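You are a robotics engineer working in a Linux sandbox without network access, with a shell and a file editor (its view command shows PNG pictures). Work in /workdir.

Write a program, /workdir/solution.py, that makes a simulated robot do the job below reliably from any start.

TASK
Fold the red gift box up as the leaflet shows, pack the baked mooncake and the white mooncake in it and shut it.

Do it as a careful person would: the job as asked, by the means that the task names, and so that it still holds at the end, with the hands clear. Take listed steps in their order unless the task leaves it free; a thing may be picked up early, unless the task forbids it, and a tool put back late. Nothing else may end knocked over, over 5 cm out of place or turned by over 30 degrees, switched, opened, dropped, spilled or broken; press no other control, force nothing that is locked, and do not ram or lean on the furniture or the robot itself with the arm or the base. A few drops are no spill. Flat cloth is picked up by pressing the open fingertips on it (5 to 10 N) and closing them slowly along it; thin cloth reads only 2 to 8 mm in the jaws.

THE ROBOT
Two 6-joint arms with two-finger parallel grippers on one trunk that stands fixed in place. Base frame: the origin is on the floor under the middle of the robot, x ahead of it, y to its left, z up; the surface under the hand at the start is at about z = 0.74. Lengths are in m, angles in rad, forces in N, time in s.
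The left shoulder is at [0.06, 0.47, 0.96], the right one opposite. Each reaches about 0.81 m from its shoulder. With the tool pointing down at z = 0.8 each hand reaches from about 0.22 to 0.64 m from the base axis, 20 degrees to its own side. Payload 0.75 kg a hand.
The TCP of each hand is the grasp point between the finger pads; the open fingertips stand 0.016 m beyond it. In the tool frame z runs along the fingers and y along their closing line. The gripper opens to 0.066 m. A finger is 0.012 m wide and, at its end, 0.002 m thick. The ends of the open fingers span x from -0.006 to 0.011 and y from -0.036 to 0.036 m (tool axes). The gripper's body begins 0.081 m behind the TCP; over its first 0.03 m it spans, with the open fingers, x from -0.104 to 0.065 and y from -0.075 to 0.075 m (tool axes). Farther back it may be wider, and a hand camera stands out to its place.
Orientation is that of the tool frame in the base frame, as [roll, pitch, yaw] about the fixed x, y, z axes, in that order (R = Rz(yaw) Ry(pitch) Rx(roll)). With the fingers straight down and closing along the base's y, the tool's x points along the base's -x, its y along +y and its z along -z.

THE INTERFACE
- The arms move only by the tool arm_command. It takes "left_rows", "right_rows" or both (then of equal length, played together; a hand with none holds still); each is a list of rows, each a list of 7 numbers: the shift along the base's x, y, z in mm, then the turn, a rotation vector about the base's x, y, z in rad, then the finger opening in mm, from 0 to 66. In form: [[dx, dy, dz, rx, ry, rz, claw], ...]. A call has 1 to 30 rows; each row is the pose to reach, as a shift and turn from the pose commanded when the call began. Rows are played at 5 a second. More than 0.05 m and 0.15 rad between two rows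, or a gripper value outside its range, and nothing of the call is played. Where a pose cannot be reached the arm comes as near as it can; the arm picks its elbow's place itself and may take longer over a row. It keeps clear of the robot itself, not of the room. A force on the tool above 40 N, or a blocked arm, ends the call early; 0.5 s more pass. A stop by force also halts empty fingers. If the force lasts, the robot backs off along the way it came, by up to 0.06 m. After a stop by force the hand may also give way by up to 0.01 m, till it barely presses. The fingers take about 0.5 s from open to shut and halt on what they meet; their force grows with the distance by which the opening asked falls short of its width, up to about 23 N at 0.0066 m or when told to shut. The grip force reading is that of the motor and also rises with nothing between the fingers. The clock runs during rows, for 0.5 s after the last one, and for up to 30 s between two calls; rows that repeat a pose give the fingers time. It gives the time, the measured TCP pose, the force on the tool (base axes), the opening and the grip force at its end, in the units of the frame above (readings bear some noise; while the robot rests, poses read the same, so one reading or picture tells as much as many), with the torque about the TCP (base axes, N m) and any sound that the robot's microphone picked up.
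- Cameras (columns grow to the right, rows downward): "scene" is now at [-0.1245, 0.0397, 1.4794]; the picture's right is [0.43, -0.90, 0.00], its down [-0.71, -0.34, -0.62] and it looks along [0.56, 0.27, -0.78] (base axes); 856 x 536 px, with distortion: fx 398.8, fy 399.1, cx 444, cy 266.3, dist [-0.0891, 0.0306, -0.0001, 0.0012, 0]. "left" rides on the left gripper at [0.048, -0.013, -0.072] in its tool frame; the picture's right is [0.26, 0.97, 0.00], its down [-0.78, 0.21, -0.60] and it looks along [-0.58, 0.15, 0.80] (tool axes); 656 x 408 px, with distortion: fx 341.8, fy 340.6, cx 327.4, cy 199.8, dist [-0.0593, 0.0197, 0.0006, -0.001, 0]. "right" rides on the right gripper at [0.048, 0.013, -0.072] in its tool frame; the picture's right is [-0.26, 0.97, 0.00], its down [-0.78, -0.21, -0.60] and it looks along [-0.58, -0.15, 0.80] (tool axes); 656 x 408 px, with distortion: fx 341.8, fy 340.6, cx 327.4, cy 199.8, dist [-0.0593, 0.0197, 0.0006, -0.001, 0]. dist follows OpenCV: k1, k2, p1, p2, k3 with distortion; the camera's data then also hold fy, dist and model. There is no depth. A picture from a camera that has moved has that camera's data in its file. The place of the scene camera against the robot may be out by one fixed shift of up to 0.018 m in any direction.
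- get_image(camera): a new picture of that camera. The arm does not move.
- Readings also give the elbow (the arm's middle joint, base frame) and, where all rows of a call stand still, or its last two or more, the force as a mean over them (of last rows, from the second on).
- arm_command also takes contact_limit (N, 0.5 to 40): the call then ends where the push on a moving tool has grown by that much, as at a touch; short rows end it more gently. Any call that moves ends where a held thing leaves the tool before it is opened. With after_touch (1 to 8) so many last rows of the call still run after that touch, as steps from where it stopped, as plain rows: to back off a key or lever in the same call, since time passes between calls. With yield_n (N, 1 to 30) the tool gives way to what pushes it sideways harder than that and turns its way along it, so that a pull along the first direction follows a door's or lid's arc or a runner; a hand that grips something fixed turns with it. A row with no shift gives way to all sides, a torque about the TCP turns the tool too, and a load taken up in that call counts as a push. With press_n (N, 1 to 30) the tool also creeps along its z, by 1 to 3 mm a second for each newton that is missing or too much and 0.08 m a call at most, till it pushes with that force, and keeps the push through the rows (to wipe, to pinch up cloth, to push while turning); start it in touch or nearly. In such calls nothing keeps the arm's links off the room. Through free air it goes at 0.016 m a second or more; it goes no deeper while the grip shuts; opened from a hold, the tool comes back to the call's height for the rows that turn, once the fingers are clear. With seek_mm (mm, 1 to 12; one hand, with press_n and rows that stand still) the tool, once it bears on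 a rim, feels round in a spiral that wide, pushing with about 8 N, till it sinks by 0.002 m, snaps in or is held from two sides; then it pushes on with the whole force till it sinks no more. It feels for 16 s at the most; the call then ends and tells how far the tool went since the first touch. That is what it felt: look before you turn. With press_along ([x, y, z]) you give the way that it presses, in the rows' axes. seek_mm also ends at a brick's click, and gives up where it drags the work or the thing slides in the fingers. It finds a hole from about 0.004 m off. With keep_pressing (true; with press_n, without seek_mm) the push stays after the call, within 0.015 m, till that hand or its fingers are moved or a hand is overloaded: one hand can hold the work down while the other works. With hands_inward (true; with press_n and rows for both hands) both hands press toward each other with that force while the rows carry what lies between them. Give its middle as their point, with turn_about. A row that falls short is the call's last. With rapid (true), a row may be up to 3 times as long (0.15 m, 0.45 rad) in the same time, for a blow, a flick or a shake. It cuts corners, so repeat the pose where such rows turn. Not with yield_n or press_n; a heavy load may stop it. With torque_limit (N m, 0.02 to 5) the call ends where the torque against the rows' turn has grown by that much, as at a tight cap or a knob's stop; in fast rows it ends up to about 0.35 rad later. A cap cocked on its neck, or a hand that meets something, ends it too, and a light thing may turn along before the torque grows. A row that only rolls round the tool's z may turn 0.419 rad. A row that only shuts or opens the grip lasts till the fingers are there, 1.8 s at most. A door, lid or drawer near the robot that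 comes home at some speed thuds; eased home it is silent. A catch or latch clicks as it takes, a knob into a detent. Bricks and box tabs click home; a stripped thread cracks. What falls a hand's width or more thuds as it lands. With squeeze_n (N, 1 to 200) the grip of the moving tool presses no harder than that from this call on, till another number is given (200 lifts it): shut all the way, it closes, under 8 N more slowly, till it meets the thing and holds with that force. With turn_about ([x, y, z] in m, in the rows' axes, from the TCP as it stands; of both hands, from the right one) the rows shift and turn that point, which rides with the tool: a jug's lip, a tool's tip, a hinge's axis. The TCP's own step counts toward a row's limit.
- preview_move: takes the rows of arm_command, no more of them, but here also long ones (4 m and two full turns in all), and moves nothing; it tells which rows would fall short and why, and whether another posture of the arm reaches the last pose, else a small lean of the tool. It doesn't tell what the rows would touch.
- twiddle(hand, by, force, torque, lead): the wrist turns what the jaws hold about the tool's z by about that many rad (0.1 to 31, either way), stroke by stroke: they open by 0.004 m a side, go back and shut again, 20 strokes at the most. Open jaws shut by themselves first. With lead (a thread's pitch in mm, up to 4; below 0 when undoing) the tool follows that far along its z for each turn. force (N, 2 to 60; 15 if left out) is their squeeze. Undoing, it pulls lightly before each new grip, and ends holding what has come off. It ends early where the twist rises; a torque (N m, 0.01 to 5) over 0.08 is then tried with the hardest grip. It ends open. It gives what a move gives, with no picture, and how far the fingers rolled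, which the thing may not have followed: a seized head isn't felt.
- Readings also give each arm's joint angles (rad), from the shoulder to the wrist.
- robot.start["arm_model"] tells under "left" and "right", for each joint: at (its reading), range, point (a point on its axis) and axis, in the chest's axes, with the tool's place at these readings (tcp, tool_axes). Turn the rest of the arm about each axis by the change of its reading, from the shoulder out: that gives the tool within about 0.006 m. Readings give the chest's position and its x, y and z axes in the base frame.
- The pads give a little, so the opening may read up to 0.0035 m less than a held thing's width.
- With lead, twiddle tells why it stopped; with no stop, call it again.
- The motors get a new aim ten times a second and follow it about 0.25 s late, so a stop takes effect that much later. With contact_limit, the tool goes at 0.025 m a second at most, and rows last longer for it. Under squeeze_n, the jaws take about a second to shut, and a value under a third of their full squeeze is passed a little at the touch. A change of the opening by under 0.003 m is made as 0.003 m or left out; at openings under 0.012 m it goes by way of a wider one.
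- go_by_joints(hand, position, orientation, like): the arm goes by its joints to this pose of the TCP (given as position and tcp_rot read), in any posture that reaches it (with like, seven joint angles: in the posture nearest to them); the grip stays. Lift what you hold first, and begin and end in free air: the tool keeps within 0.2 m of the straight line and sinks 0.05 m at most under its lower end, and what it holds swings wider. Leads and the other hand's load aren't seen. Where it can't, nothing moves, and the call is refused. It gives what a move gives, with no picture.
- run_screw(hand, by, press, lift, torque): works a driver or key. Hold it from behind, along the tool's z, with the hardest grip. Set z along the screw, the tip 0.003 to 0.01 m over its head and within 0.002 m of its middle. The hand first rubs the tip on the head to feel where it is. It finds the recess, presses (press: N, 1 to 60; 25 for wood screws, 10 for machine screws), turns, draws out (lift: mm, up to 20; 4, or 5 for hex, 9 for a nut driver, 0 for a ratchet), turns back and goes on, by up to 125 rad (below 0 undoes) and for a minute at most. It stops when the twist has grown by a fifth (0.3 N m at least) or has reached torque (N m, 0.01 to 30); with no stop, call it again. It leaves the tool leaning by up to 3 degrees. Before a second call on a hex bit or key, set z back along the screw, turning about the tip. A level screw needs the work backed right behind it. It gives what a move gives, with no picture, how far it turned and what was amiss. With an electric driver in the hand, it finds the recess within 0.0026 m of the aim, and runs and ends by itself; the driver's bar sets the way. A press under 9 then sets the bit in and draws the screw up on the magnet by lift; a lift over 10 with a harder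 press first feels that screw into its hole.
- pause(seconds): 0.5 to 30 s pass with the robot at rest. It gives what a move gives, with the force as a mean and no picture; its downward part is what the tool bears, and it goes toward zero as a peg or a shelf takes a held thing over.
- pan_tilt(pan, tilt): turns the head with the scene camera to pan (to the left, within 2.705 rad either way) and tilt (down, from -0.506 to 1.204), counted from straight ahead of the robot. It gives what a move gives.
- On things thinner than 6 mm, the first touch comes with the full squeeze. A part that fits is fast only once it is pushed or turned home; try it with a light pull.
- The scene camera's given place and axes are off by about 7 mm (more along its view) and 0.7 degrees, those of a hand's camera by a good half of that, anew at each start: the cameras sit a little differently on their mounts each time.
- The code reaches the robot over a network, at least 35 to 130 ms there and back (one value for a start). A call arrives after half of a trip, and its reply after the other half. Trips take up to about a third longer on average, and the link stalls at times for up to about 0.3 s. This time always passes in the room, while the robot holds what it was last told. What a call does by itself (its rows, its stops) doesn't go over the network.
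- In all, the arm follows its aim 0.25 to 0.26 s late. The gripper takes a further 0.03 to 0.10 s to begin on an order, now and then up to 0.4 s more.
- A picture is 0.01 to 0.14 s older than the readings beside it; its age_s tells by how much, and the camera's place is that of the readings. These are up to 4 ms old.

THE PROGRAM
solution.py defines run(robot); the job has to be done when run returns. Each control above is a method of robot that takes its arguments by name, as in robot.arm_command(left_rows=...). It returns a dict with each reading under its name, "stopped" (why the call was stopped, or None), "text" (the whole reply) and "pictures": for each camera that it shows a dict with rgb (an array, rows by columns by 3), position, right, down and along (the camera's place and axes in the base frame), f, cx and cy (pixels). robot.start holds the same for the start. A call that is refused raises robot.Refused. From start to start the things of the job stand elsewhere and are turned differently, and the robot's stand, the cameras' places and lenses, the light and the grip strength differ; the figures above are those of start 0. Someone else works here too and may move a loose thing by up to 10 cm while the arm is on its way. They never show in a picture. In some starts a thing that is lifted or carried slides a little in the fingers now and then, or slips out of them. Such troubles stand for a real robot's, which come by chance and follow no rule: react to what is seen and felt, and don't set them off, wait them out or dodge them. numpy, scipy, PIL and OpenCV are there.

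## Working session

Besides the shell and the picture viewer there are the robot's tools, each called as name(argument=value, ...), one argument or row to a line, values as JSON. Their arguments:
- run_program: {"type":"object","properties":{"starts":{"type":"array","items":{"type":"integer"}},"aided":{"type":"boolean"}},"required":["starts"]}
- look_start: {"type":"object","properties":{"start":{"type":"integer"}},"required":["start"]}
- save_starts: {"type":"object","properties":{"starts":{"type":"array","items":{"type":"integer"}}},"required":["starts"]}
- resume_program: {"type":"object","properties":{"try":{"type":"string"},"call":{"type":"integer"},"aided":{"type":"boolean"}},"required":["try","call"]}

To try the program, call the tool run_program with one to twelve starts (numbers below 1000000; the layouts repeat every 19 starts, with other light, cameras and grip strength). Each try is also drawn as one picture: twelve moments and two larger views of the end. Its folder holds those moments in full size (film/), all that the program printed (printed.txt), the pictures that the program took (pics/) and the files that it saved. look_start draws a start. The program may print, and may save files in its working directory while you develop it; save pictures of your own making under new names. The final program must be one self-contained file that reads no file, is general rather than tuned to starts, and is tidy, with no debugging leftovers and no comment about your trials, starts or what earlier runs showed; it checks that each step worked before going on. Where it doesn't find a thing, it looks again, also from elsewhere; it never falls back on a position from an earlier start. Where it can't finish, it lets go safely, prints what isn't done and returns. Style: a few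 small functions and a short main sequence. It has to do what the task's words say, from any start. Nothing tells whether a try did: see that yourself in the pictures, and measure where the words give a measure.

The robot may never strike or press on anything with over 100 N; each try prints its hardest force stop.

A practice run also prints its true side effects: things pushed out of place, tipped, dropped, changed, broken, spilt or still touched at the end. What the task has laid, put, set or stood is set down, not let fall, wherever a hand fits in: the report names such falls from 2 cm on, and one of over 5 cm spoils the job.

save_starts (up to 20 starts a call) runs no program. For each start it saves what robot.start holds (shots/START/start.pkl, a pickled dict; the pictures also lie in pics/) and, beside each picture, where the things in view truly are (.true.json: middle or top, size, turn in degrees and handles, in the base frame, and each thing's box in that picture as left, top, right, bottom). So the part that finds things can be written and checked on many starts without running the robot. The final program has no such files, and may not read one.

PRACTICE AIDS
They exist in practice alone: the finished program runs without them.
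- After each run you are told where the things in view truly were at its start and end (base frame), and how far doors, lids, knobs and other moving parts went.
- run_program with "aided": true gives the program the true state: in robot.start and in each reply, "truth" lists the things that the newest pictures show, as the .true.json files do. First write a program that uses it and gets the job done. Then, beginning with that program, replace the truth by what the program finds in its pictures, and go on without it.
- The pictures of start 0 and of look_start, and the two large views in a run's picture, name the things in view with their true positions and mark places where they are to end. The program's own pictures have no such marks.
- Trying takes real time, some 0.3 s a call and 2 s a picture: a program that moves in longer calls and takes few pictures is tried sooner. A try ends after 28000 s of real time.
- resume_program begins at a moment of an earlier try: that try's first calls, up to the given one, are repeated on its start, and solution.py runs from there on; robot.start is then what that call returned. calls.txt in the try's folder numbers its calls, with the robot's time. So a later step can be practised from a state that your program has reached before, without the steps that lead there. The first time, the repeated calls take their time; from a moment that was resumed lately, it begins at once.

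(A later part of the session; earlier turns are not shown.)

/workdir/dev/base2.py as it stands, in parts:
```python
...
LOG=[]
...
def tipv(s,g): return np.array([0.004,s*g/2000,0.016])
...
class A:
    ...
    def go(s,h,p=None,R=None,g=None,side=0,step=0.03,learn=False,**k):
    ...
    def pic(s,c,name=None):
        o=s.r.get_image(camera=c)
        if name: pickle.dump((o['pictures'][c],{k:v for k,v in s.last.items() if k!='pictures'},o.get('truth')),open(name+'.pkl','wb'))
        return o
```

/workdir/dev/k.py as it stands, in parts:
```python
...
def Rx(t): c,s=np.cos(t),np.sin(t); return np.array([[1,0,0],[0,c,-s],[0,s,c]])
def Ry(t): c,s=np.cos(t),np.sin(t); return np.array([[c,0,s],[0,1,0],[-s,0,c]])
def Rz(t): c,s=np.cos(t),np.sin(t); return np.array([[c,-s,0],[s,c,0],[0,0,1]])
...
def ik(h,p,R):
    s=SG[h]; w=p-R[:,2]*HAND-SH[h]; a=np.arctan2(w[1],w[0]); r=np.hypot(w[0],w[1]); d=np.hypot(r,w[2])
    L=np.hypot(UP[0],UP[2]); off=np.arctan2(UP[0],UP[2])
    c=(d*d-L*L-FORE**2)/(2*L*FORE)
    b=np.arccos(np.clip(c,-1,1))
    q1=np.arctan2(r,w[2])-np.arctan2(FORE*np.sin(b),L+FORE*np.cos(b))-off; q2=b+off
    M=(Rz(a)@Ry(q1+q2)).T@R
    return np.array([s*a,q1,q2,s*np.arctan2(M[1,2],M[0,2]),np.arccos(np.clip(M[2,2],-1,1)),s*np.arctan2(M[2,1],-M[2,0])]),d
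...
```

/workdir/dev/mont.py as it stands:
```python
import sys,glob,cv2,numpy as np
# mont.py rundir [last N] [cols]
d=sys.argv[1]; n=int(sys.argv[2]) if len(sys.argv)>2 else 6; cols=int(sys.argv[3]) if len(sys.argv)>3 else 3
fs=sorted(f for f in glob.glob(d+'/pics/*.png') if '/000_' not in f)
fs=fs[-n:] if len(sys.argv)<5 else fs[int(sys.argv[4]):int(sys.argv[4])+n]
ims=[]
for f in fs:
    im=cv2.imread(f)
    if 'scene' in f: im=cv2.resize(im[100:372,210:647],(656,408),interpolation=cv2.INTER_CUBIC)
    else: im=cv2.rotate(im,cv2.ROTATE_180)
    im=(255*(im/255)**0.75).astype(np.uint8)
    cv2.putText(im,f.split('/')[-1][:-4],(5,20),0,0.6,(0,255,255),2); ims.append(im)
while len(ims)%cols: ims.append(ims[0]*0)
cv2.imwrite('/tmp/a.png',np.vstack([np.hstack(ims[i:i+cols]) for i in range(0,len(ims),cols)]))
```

View /tmp/a.png

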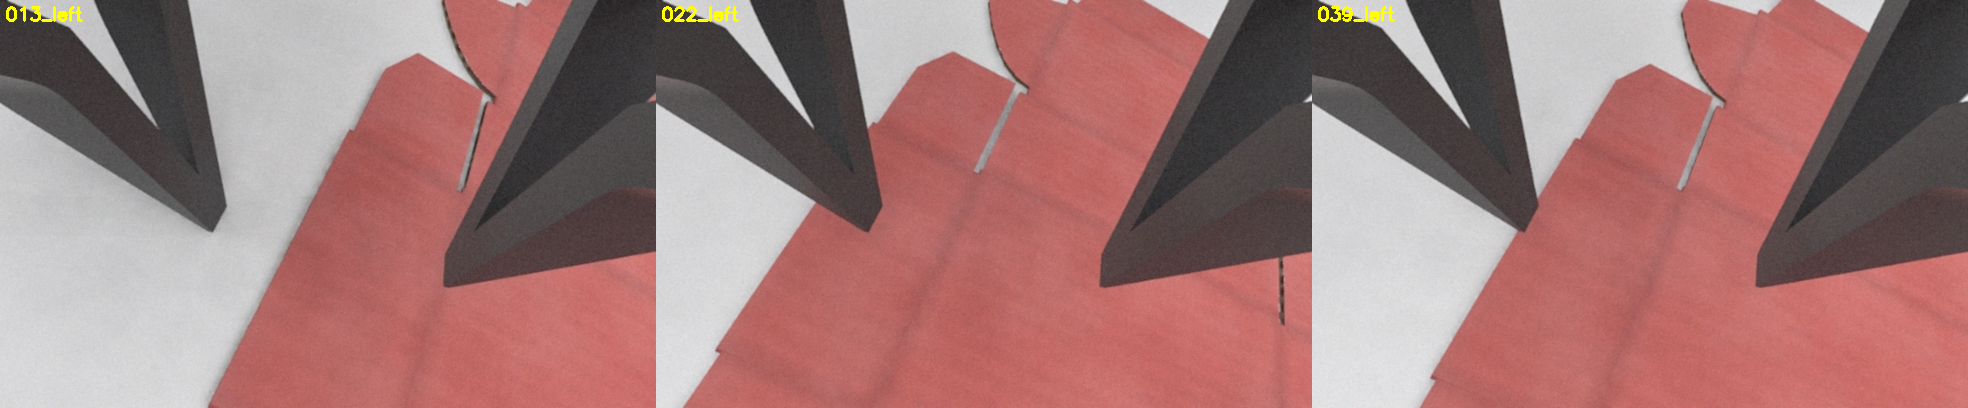

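```bash
cd /workdir; cat > dev/e4.py <<'EOF'
def run(robot):
    a=A(robot); rng=np.random.default_rng(3)
    c=[t for t in robot.start['truth'] if t['name']=='red gift box'][0]['centre']
    a.go('right',[0.30,-0.25,0.95],D)
    for h in ('left','right'):
        s=1 if h=='left' else -1
        for i in range(20 if h=='left' else 14):
            while True:
                if h=='left': p=np.array([c[0]+rng.uniform(-0.12,0.06),c[1]+rng.uniform(-0.16,0.12),rng.uniform(0.79,0.92)])
                else: p=np.array([c[0]+rng.uniform(-0.14,0.02),rng.uniform(0.0,0.14),rng.uniform(0.80,0.92)])
                R=Rx(-s*rng.uniform(-0.1,0.7))@Ry(rng.uniform(-0.4,0.5))@Rz(rng.uniform(-1.9,1.9))@D
                q,d=ik(h,p-R@tipv(0,66),R)
                cam=p+R@[0.048,0,-0.088]; al=R@[-0.58,0.15*s,0.8]; hit=cam+al*(0.74-cam[2])/al[2]
                if d<0.57 and q[4]>0.4 and q[4]<2.0 and abs(q[5])<2.4 and al[2]<-0.6 and np.linalg.norm(hit[:2]-c[:2])<0.13 and Rot.from_matrix(R@a.R[h].T).magnitude()<2.2 and (p+R@[-0.11,0,-0.12])[0]<0.53: break
            a.go(h,p,R); a.pic(h,f'cal_{h}_{i}'); LOG.append((h,a.cp[h],a.cR[h],a.p[h],a.R[h],{k:v for k,v in a.last.items() if k not in ('pictures','truth')}))
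        a.go(h,[0.28,s*0.42,0.97],D)
    a.pic('scene','cal_scene')
    pickle.dump(LOG,open('log.pkl','wb'))
EOF
cat dev/k.py dev/base2.py dev/e4.py > solution.py
```

```text
(no output)
```

run_program(
  starts=[16,15,9],
  aided=true,
)

```text
start 16: the program ran to its end; ended at 86 s after 72 calls; force stops 0; side effects: none; picture: runs/012_start16/film.png
truly, at the start (base frame, m): red gift box middle [0.441, 0.205, 0.741], turned -12.0 degrees; baked mooncake middle [0.414, -0.09, 0.755], turned -27.0 degrees; red gift box inside top [0.441, 0.207, 0.743], turned -12.0 degrees; white mooncake middle [0.461, -0.22, 0.755], turned -89.0 degrees; red gift box left front ear middle [0.32, 0.152, 0.741], turned to -0.0 degrees (shut 90.0, open 0.0); red gift box left side middle [0.336, 0.228, 0.741], turned to -0.0 degrees (shut 90.0, open 0.0); red gift box front wall middle [0.425, 0.13, 0.741], turned to -0.0 degrees (shut 90.0, open 0.0); red gift box wall top middle [0.419, 0.102, 0.741], turned to -0.0 degrees (shut 90.0, open 0.0); red gift box inner wall middle [0.413, 0.074, 0.741], turned to -0.0 degrees (shut 90.0, open 0.0); red gift box left back ear middle [0.353, 0.303, 0.741], turned to 0.0 degrees (shut 90.0, open 0.0); red gift box back wall middle [0.457, 0.281, 0.741], turned to -0.0 degrees (shut 90.0, open 0.0); red gift box left lid wing middle [0.381, 0.373, 0.741], turned to 0.0 degrees (shut 90.0, open 0.0); red gift box right front ear middle [0.529, 0.107, 0.741], turned to -0.0 degrees (shut 90.0, open 0.0); red gift box right side middle [0.546, 0.183, 0.741], turned to -0.0 degrees (shut 90.0, open 0.0); red gift box lid middle [0.473, 0.351, 0.741], turned to -0.0 degrees (shut 90.0, open 0.0); red gift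 box right back ear middle [0.562, 0.258, 0.741], turned to 0.0 degrees (shut 90.0, open 0.0)
truly, at the end (base frame, m): red gift box middle [0.441, 0.205, 0.741], turned -12.0 degrees; baked mooncake middle [0.414, -0.09, 0.755], turned -27.0 degrees; red gift box inside top [0.441, 0.207, 0.743], turned -12.0 degrees; white mooncake middle [0.461, -0.22, 0.755], turned -89.0 degrees; red gift box left lid wing middle [0.381, 0.373, 0.741], turned to 0.0 degrees (shut 90.0, open 0.0); red gift box left back ear middle [0.353, 0.303, 0.741], turned to 0.0 degrees (shut 90.0, open 0.0); red gift box left side middle [0.336, 0.228, 0.741], turned to -0.0 degrees (shut 90.0, open 0.0); red gift box lid middle [0.473, 0.351, 0.741], turned to -0.0 degrees (shut 90.0, open 0.0); red gift box lid flap middle [0.487, 0.417, 0.741], turned to -0.0 degrees (shut 90.0, open 0.0); red gift box back wall middle [0.457, 0.281, 0.741], turned to -0.0 degrees (shut 90.0, open 0.0); red gift box left front ear middle [0.32, 0.152, 0.741], turned to -0.0 degrees (shut 90.0, open 0.0); red gift box right lid wing middle [0.565, 0.334, 0.741], turned to 0.0 degrees (shut 90.0, open 0.0); red gift box right back ear middle [0.562, 0.258, 0.741], turned to 0.0 degrees (shut 90.0, open 0.0); red gift box front wall middle [0.425, 0.13, 0.741], turned to -0.0 degrees (shut 90.0, open 0.0); red gift box wall top middle [0.419, 0.102, 0.741], turned to -0.0 degrees (shut 90.0, open 0.0); red gift box right side middle [0.546, 0.183, 0.741], turned to -0.0 degrees (shut 90.0, open 0.0)
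truly, parts that move: red gift box left front ear turns from 90 (shut) to 0 (open) degrees: -0 at the start, -0 to -0 on the way, -0 at the end; red gift box left side turns from 90 (shut) to 0 (open) degrees: -0 at the start, -0 to -0 on the way, -0 at the end; red gift box front wall turns from 90 (shut) to 0 (open) degrees: -0 at the start, -0 to -0 on the way, -0 at the end; red gift box wall top turns from 90 (shut) to 0 (open) degrees: -0 at the start, -0 to -0 on the way, -0 at the end; red gift box inner wall turns from 90 (shut) to 0 (open) degrees: -0 at the start, -0 to -0 on the way, -0 at the end; red gift box left back ear turns from 90 (shut) to 0 (open) degrees: 0 at the start, 0 to 0 on the way, 0 at the end; red gift box back wall turns from 90 (shut) to 0 (open) degrees: -0 at the start, -0 to -0 on the way, -0 at the end; red gift box left lid wing turns from 90 (shut) to 0 (open) degrees: 0 at the start, 0 to 0 on the way, 0 at the end
-12.0 t0
l [369.1 137.4 805.1] err [-4.9  1.6 -0.9] F [-0.2, -0.2, 1.0] gap 0.066   |  box [0.441, 0.205, 0.741] -12.0 t0
l [385.6 122.  894.5] err [-2.5  2.3 -4. ] F [0.5, 0.7, -2.6] gap 0.066   |  box [0.441, 0.205, 0.741] -12.0 t0
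l [407.8 210.  833.2] err [-1.9  4.2 -1.9] F [0.6, -0.2, 2.5] gap 0.066   |  box [0.441, 0.205, 0.741] -12.0 t0
l [385.1 270.8 878.2] err [-3.4  0.9 -0.2] F [4.9, -1.6, -1.3] gap 0.066   |  box [0.441, 0.205, 0.741] -12.0 t0
l [426.5 131.1 886.8] err [-4.8  1.4 -5.3] F [-4.6, 4.1, 0.0] gap 0.066   |  box [0.441, 0.205, 0.741] -12.0 t0
l [432.6  67.6 786.6] err [-4.3  4.4 -4.8] F [0.4, -0.9, 2.1] gap 0.066   |  box [0.441, 0.205, 0.741] -12.0 t0
l [278.3 418.8 974.5] err [-1.7 -1.2  4.5] F [4.0, -1.4, 1.2] gap 0.066   |  box [0.441, 0.205, 0.741] -12.0 t0
r [343.6  75.7 870. ] err [-3.1 -5.2 -8.1] F [-4.7, -6.5, 0.3] gap 0.066   |  box [0.441, 0.205, 0.741] -12.0 t0
r [370.4  38.9 869.6] err [ -2.9  -3.7 -12.1] F [5.3, 7.9, -2.1] gap 0.066   |  box [0.441, 0.205, 0.741] -12.0 t0
r [352.4  72.1 835.7] err [-5.2 -5.3 -7.6] F [-6.2, -8.0, 0.8] gap 0.066   |  box [0.441, 0.205, 0.741] -12.0 t0
r [354.8  67.6 790.1] err [ -4.1  -7.6 -12.4] F [4.5, 8.0, -3.3] gap 0.066   |  box [0.441, 0.205, 0.741] -12.0 t0
r [343.2   6.6 901.1] err [-0.7 -3.8 -9.4] F [-0.8, 0.7, -3.0] gap 0.066   |  box [0.441, 0.205, 0.741] -12.0 t0
r [369.5  92.7 843.5] err [-5.4 -3.9 -8.2] F [-4.0, -7.7, 0.1] gap 0.066   |  box [0.441, 0.205, 0.741] -12.0 t0
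r [304.   99.3 893. ] err [ -3.7  -2.  -10.3] F [3.3, 8.7, -0.8] gap 0.066   |  box [0.441, 0.205, 0.741] -12.0 t0
r [352.7  36.8 909.2] err [-0.1 -3.4 -6.4] F [-6.2, -7.0, 0.2] gap 0.066   |  box [0.441, 0.205, 0.741] -12.0 t0
r [306.3 108.6 883.3] err [ -5.   -2.5 -11.9] F [5.2, 9.0, -1.4] gap 0.066   |  box [0.441, 0.205, 0.741] -12.0 t0
r [307.4  -0.4 913.3] err [-1.7 -3.1 -4.7] F [-7.0, -8.4, -2.0] gap 0.066   |  box [0.441, 0.205, 0.741] -12.0 t0
r [337.   85.2 809.9] err [-4.1 -4.8 -6.1] F [1.2, 0.9, 2.2] gap 0.066   |  box [0.441, 0.205, 0.741] -12.0 t0
r [414.6  93.3 877.2] err [ -3.  -4. -15.] F [0.4, -1.2, -3.9] gap 0.066   |  box [0.441, 0.205, 0.741] -12.0 t0
r [313.   70.1 873.3] err [ -3.6  -4.9 -11.1] F [2.1, 2.2, -2.7] gap 0.066   |  box [0.441, 0.205, 0.741] -12.0 t0
r [376.4 114.3 840.5] err [-2.8 -4.7 -8.6] F [-3.7, -8.3, 1.4] gap 0.066   |  box [0.441, 0.205, 0.741] -12.0 t0
r [ 278.3 -420.2  976.3] err [-1.7 -0.2  6.3] F [3.6, 2.2, 1.5] gap 0.066   |  box [0.441, 0.205, 0.741] -12.0 t0

start 15: the program ran to its end; ended at 84 s after 72 calls; force stops 0; side effects: none; picture: runs/012_start15/film.png
truly, at the start (base frame, m): red gift box middle [0.422, 0.168, 0.741], turned -74.0 degrees; baked mooncake middle [0.483, -0.116, 0.755], turned 177.0 degrees; red gift box inside top [0.423, 0.168, 0.743], turned -74.0 degrees; white mooncake middle [0.385, -0.075, 0.755], turned 59.0 degrees; red gift box right front ear middle [0.377, 0.043, 0.741], turned to -0.0 degrees (shut 90.0, open 0.0); red gift box left side middle [0.391, 0.271, 0.741], turned to -0.0 degrees (shut 90.0, open 0.0); red gift box left front ear middle [0.317, 0.249, 0.741], turned to -0.0 degrees (shut 90.0, open 0.0); red gift box left back ear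 middle [0.465, 0.292, 0.741], turned to 0.0 degrees (shut 90.0, open 0.0); red gift box right side middle [0.452, 0.065, 0.741], turned to -0.0 degrees (shut 90.0, open 0.0); red gift box front wall middle [0.347, 0.146, 0.741], turned to -0.0 degrees (shut 90.0, open 0.0); red gift box back wall middle [0.496, 0.19, 0.741], turned to -0.0 degrees (shut 90.0, open 0.0); red gift box wall top middle [0.32, 0.138, 0.741], turned to -0.0 degrees (shut 90.0, open 0.0); red gift box left lid wing middle [0.54, 0.301, 0.741], turned to 0.0 degrees (shut 90.0, open 0.0); red gift box inner wall middle [0.292, 0.13, 0.741], turned to -0.0 degrees (shut 90.0, open 0.0); red gift box right back ear middle [0.525, 0.087, 0.741], turned to 0.0 degrees (shut 90.0, open 0.0); red gift box lid middle [0.565, 0.21, 0.741], turned to -0.0 degrees (shut 90.0, open 0.0)
truly, at the end (base frame, m): red gift box middle [0.422, 0.168, 0.741], turned -74.0 degrees; baked mooncake middle [0.483, -0.116, 0.755], turned 177.0 degrees; red gift box inside top [0.423, 0.168, 0.743], turned -74.0 degrees; white mooncake middle [0.385, -0.075, 0.755], turned 59.0 degrees; red gift box left front ear middle [0.317, 0.249, 0.741], turned to -0.0 degrees (shut 90.0, open 0.0); red gift box left side middle [0.391, 0.271, 0.741], turned to -0.0 degrees (shut 90.0, open 0.0); red gift box left back ear middle [0.465, 0.292, 0.741], turned to 0.0 degrees (shut 90.0, open 0.0); red gift box front wall middle [0.347, 0.146, 0.741], turned to -0.0 degrees (shut 90.0, open 0.0); red gift box left lid wing middle [0.54, 0.301, 0.741], turned to 0.0 degrees (shut 90.0, open 0.0); red gift box wall top middle [0.32, 0.138, 0.741], turned to -0.0 degrees (shut 90.0, open 0.0); red gift box inner wall middle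 [0.292, 0.13, 0.741], turned to -0.0 degrees (shut 90.0, open 0.0); red gift box back wall middle [0.496, 0.19, 0.741], turned to -0.0 degrees (shut 90.0, open 0.0); red gift box lid middle [0.565, 0.21, 0.741], turned to -0.0 degrees (shut 90.0, open 0.0); gift box leaflet middle [0.694, 0.522, 0.873], turned -90.0 degrees
truly, parts that move: red gift box right front ear turns from 90 (shut) to 0 (open) degrees: -0 at the start, -0 to -0 on the way, -0 at the end; red gift box left side turns from 90 (shut) to 0 (open) degrees: -0 at the start, -0 to -0 on the way, -0 at the end; red gift box left front ear turns from 90 (shut) to 0 (open) degrees: -0 at the start, -0 to -0 on the way, -0 at the end; red gift box left back ear turns from 90 (shut) to 0 (open) degrees: 0 at the start, 0 to 0 on the way, 0 at the end; red gift box right side turns from 90 (shut) to 0 (open) degrees: -0 at the start, -0 to -0 on the way, -0 at the end; red gift box front wall turns from 90 (shut) to 0 (open) degrees: -0 at the start, -0 to -0 on the way, -0 at the end; red gift box back wall turns from 90 (shut) to 0 (open) degrees: -0 at the start, -0 to -0 on the way, -0 at the end; red gift box wall top turns from 90 (shut) to 0 (open) degrees: -0 at the start, -0 to -0 on the way, -0 at the end
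.6  57.  835.2] err [-4.5  6.1 -6.9] F [-4.0, 5.3, 1.1] gap 0.0661   |  box [0.422, 0.168, 0.741] -74.0 t0
l [355.4  82.8 879.8] err [-1.3  2.4 -5.1] F [-6.2, 4.4, -0.2] gap 0.0661   |  box [0.422, 0.168, 0.741] -74.0 t0
l [350.5 101.8 803.6] err [-4.5  3.  -2.4] F [0.0, -1.0, 2.7] gap 0.0661   |  box [0.422, 0.168, 0.741] -74.0 t0
l [364.   83.8 891.7] err [-5.1  1.2 -6.8] F [-1.1, 0.6, -3.6] gap 0.0661   |  box [0.422, 0.168, 0.741] -74.0 t0
l [389.6 169.7 834.1] err [-1.  1. -1.] F [0.9, -1.7, 1.6] gap 0.0661   |  box [0.422, 0.168, 0.741] -74.0 t0
l [366.5 233.4 879.3] err [-2.9  0.6  0.9] F [5.8, -2.3, -1.7] gap 0.0661   |  box [0.422, 0.168, 0.741] -74.0 t0
l [278.3 419.  973.2] err [-1.7 -1.   3.2] F [0.1, -0.5, -2.6] gap 0.0661   |  box [0.422, 0.168, 0.741] -74.0 t0
r [325.7  79.7 870.6] err [-2.  -1.2 -7.6] F [-5.4, -6.5, 0.4] gap 0.0661   |  box [0.422, 0.168, 0.741] -74.0 t0
r [333.2   2.1 834. ] err [-2.8 -1.7 -2.9] F [-6.1, -8.3, -0.3] gap 0.0661   |  box [0.422, 0.168, 0.741] -74.0 t0
r [294.7  65.2 874. ] err [-1.1 -2.3 -8.2] F [3.4, 7.3, -1.2] gap 0.0661   |  box [0.422, 0.168, 0.741] -74.0 t0
r [352.9  40.7 876.5] err [-1.5 -1.9 -5.2] F [-6.3, -8.1, 0.4] gap 0.0661   |  box [0.422, 0.168, 0.741] -74.0 t0
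r [285.9  26.1 900.9] err [-0.9 -1.9 -6.4] F [4.6, 7.9, -1.5] gap 0.0661   |  box [0.422, 0.168, 0.741] -74.0 t0
r [341.4  72.  837.5] err [ 2.9 -5.5 -5.8] F [-5.1, -7.9, 0.8] gap 0.0661   |  box [0.422, 0.168, 0.741] -74.0 t0
r [339.5  70.1 793. ] err [-0.4 -5.1 -9.5] F [4.3, 6.9, -3.2] gap 0.0661   |  box [0.422, 0.168, 0.741] -74.0 t0
r [317.5  90.8 852.7] err [ 2.7 -2.9 -7.1] F [-6.4, -7.8, 1.4] gap 0.0661   |  box [0.422, 0.168, 0.741] -74.0 t0
r [325.5  10.6 902.7] err [ 0.6  0.2 -7.9] F [6.0, 7.5, -0.6] gap 0.0661   |  box [0.422, 0.168, 0.741] -74.0 t0
r [348.9  75.1 796.9] err [-4.9 -5.1 -7.6] F [-4.2, -8.6, 1.0] gap 0.0661   |  box [0.422, 0.168, 0.741] -74.0 t0
r [355.3  92.  839. ] err [ -0.6  -4.5 -12.6] F [4.6, 8.2, -2.1] gap 0.0661   |  box [0.422, 0.168, 0.741] -74.0 t0
r [289.5  99.9 893. ] err [  0.8  -1.4 -10.3] F [4.1, 7.4, -1.1] gap 0.0661   |  box [0.422, 0.168, 0.741] -74.0 t0
r [335.9  38.5 910.2] err [ 2.1 -1.6 -5.5] F [-6.1, -6.8, -0.9] gap 0.0661   |  box [0.422, 0.168, 0.741] -74.0 t0
r [310.   11.1 806.9] err [ 0.2 -2.7 -3.1] F [0.3, 0.5, 1.4] gap 0.0661   |  box [0.422, 0.168, 0.741] -74.0 t0
r [ 279.9 -416.4  973.8] err [-0.1  3.6  3.8] F [-0.6, -0.8, -1.9] gap 0.0661   |  box [0.422, 0.168, 0.741] -74.0 t0

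start 9: the program ran to its end; ended at 86 s after 72 calls; force stops 0; side effects: none; picture: runs/012_start9/film.png
truly, at the start (base frame, m): red gift box middle [0.409, 0.222, 0.741], turned 85.0 degrees; baked mooncake middle [0.407, -0.109, 0.755], turned -19.0 degrees; red gift box inside top [0.408, 0.222, 0.743], turned 85.0 degrees; white mooncake middle [0.473, 0.053, 0.755], turned 23.0 degrees; red gift box right front ear middle [0.496, 0.322, 0.741], turned to -0.0 degrees (shut 90.0, open 0.0); red gift box right side middle [0.419, 0.329, 0.741], turned to -0.0 degrees (shut 90.0, open 0.0); red gift box right back ear middle [0.342, 0.335, 0.741], turned to 0.0 degrees (shut 90.0, open 0.0); red gift box front wall middle [0.486, 0.215, 0.741], turned to -0.0 degrees (shut 90.0, open 0.0); red gift box wall top middle [0.515, 0.213, 0.741], turned to -0.0 degrees (shut 90.0, open 0.0); red gift box inner wall middle [0.543, 0.21, 0.741], turned to -0.0 degrees (shut 90.0, open 0.0); red gift box back wall middle [0.332, 0.229, 0.741], turned to -0.0 degrees (shut 90.0, open 0.0); red gift box right lid wing middle [0.266, 0.329, 0.741], turned to 0.0 degrees (shut 90.0, open 0.0); red gift box lid middle [0.261, 0.235, 0.741], turned to -0.0 degrees (shut 90.0, open 0.0); red gift box left back ear middle [0.324, 0.122, 0.741], turned to 0.0 degrees (shut 90.0, open 0.0); red gift box left side middle [0.4, 0.115, 0.741], turned to -0.0 degrees (shut 90.0, open 0.0); red gift box left front ear middle [0.477, 0.109, 0.741], turned to -0.0 degrees (shut 90.0, open 0.0)
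truly, at the end (base frame, m): red gift box middle [0.409, 0.222, 0.741], turned 85.0 degrees; baked mooncake middle [0.407, -0.109, 0.755], turned -19.0 degrees; red gift box inside top [0.408, 0.222, 0.743], turned 85.0 degrees; white mooncake middle [0.473, 0.053, 0.755], turned 23.0 degrees; red gift box right lid wing middle [0.266, 0.329, 0.741], turned to 0.0 degrees (shut 90.0, open 0.0); red gift box right back ear middle [0.342, 0.335, 0.741], turned to 0.0 degrees (shut 90.0, open 0.0); red gift box right side middle [0.419, 0.329, 0.741], turned to -0.0 degrees (shut 90.0, open 0.0); red gift box lid middle [0.261, 0.235, 0.741], turned to -0.0 degrees (shut 90.0, open 0.0); red gift box back wall middle [0.332, 0.229, 0.741], turned to -0.0 degrees (shut 90.0, open 0.0); red gift box lid flap middle [0.193, 0.241, 0.741], turned to -0.0 degrees (shut 90.0, open 0.0); red gift box right front ear middle [0.496, 0.322, 0.741], turned to -0.0 degrees (shut 90.0, open 0.0); red gift box left lid wing middle [0.25, 0.141, 0.741], turned to 0.0 degrees (shut 90.0, open 0.0); red gift box front wall middle [0.486, 0.215, 0.741], turned to -0.0 degrees (shut 90.0, open 0.0); red gift box left back ear middle [0.324, 0.122, 0.741], turned to 0.0 degrees (shut 90.0, open 0.0); red gift box wall top middle [0.515, 0.213, 0.741], turned to -0.0 degrees (shut 90.0, open 0.0); red gift box left side middle [0.4, 0.115, 0.741], turned to -0.0 degrees (shut 90.0, open 0.0)
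truly, parts that move: red gift box right front ear turns from 90 (shut) to 0 (open) degrees: -0 at the start, -0 to -0 on the way, -0 at the end; red gift box right side turns from 90 (shut) to 0 (open) degrees: -0 at the start, -0 to -0 on the way, -0 at the end; red gift box right back ear turns from 90 (shut) to 0 (open) degrees: 0 at the start, 0 to 0 on the way, 0 at the end; red gift box front wall turns from 90 (shut) to 0 (open) degrees: -0 at the start, -0 to -0 on the way, -0 at the end; red gift box wall top turns from 90 (shut) to 0 (open) degrees: -0 at the start, -0 to -0 on the way, -0 at the end; red gift box inner wall turns from 90 (shut) to 0 (open) degrees: -0 at the start, -0 to -0 on the way, -0 at the end; red gift box back wall turns from 90 (shut) to 0 (open) degrees: -0 at the start, -0 to -0 on the way, -0 at the end; red gift box right lid wing turns from 90 (shut) to 0 (open) degrees: 0 at the start, 0 to 0 on the way, 0 at the end
 0.741] 85.0 t0
l [290.6 301.9 921.6] err [-0.6  1.3  3.1] F [3.3, -2.7, -0.7] gap 0.0661   |  box [0.409, 0.222, 0.741] 85.0 t0
l [346.7 267.5 792.3] err [-2.2  2.   1.9] F [-3.8, 1.3, 1.3] gap 0.0661   |  box [0.409, 0.222, 0.741] 85.0 t0
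l [344.3 137.8 882.8] err [ 0.6  3.4 -2.2] F [-4.2, 4.0, -0.1] gap 0.0661   |  box [0.409, 0.222, 0.741] 85.0 t0
l [339.3 156.  805.8] err [-2.7  3.2 -0.2] F [0.7, 0.3, 1.6] gap 0.0661   |  box [0.409, 0.222, 0.741] 85.0 t0
l [354.8 137.4 895.1] err [-1.3  0.8 -3.4] F [-0.3, 0.0, -3.3] gap 0.0661   |  box [0.409, 0.222, 0.741] 85.0 t0
l [377.1 225.1 835.2] err [-0.5  2.3  0.1] F [-0.4, -0.6, 2.3] gap 0.0661   |  box [0.409, 0.222, 0.741] 85.0 t0
l [280.2 418.1 974.5] err [ 0.2 -1.9  4.5] F [4.0, -2.0, 1.1] gap 0.0661   |  box [0.409, 0.222, 0.741] 85.0 t0
r [318.6  38.2 808. ] err [-3.3 -4.6 -2.7] F [-6.1, -7.9, 0.9] gap 0.0661   |  box [0.409, 0.222, 0.741] 85.0 t0
r [312.9  76.8 869.4] err [-1.9 -4.1 -8.8] F [5.3, 6.3, -2.8] gap 0.0661   |  box [0.409, 0.222, 0.741] 85.0 t0
r [408.6  17.9 805.1] err [ -4.1  -4.6 -10.3] F [6.9, 10.6, -1.7] gap 0.0661   |  box [0.409, 0.222, 0.741] 85.0 t0
r [339.7  38.9 873.3] err [-1.7 -3.7 -8.3] F [5.4, 8.1, -0.4] gap 0.0661   |  box [0.409, 0.222, 0.741] 85.0 t0
r [322.1  73.7 839.3] err [-3.5 -3.7 -4. ] F [-2.3, -5.2, 1.4] gap 0.0661   |  box [0.409, 0.222, 0.741] 85.0 t0
r [323.2  68.4 792.8] err [-3.7 -6.8 -9.7] F [4.9, 7.6, -3.8] gap 0.0661   |  box [0.409, 0.222, 0.741] 85.0 t0
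r [301.9  89.7 854.1] err [ 0.1 -3.9 -5.7] F [-6.0, -6.5, 1.2] gap 0.0661   |  box [0.409, 0.222, 0.741] 85.0 t0
r [369.6  96.6 801.5] err [-3.6 -4.7 -5.6] F [-5.1, -8.1, 1.3] gap 0.0661   |  box [0.409, 0.222, 0.741] 85.0 t0
r [310.7   9.  905.2] err [-1.2 -1.4 -5.3] F [4.2, 7.8, -0.8] gap 0.0661   |  box [0.409, 0.222, 0.741] 85.0 t0
r [275.7 123.5 889.6] err [-4.6 -2.9 -5.6] F [-4.7, -9.4, -0.3] gap 0.0661   |  box [0.409, 0.222, 0.741] 85.0 t0
r [339.9  91.6 840.9] err [ -3.   -4.9 -10.7] F [4.8, 8.6, -3.0] gap 0.0661   |  box [0.409, 0.222, 0.741] 85.0 t0
r [272.5  97.9 894.1] err [-3.2 -3.4 -9.2] F [3.3, 7.1, -1.1] gap 0.0661   |  box [0.409, 0.222, 0.741] 85.0 t0
r [321.2  37.1 911.6] err [ 0.4 -3.  -4.1] F [-5.1, -6.8, -0.1] gap 0.0661   |  box [0.409, 0.222, 0.741] 85.0 t0
r [299.1  24.7 889.9] err [-3.  -2.  -7.5] F [4.6, 10.7, 0.2] gap 0.0661   |  box [0.409, 0.222, 0.741] 85.0 t0
r [ 279.1 -420.7  979. ] err [-0.9 -0.7  9. ] F [3.9, 1.1, 1.6] gap 0.0661   |  box [0.409, 0.222, 0.741] 85.0 t0
```

```bash
cd /workdir; python3 dev/mont.py runs/012_start16 12 3 4
```

```text
(no output)
```

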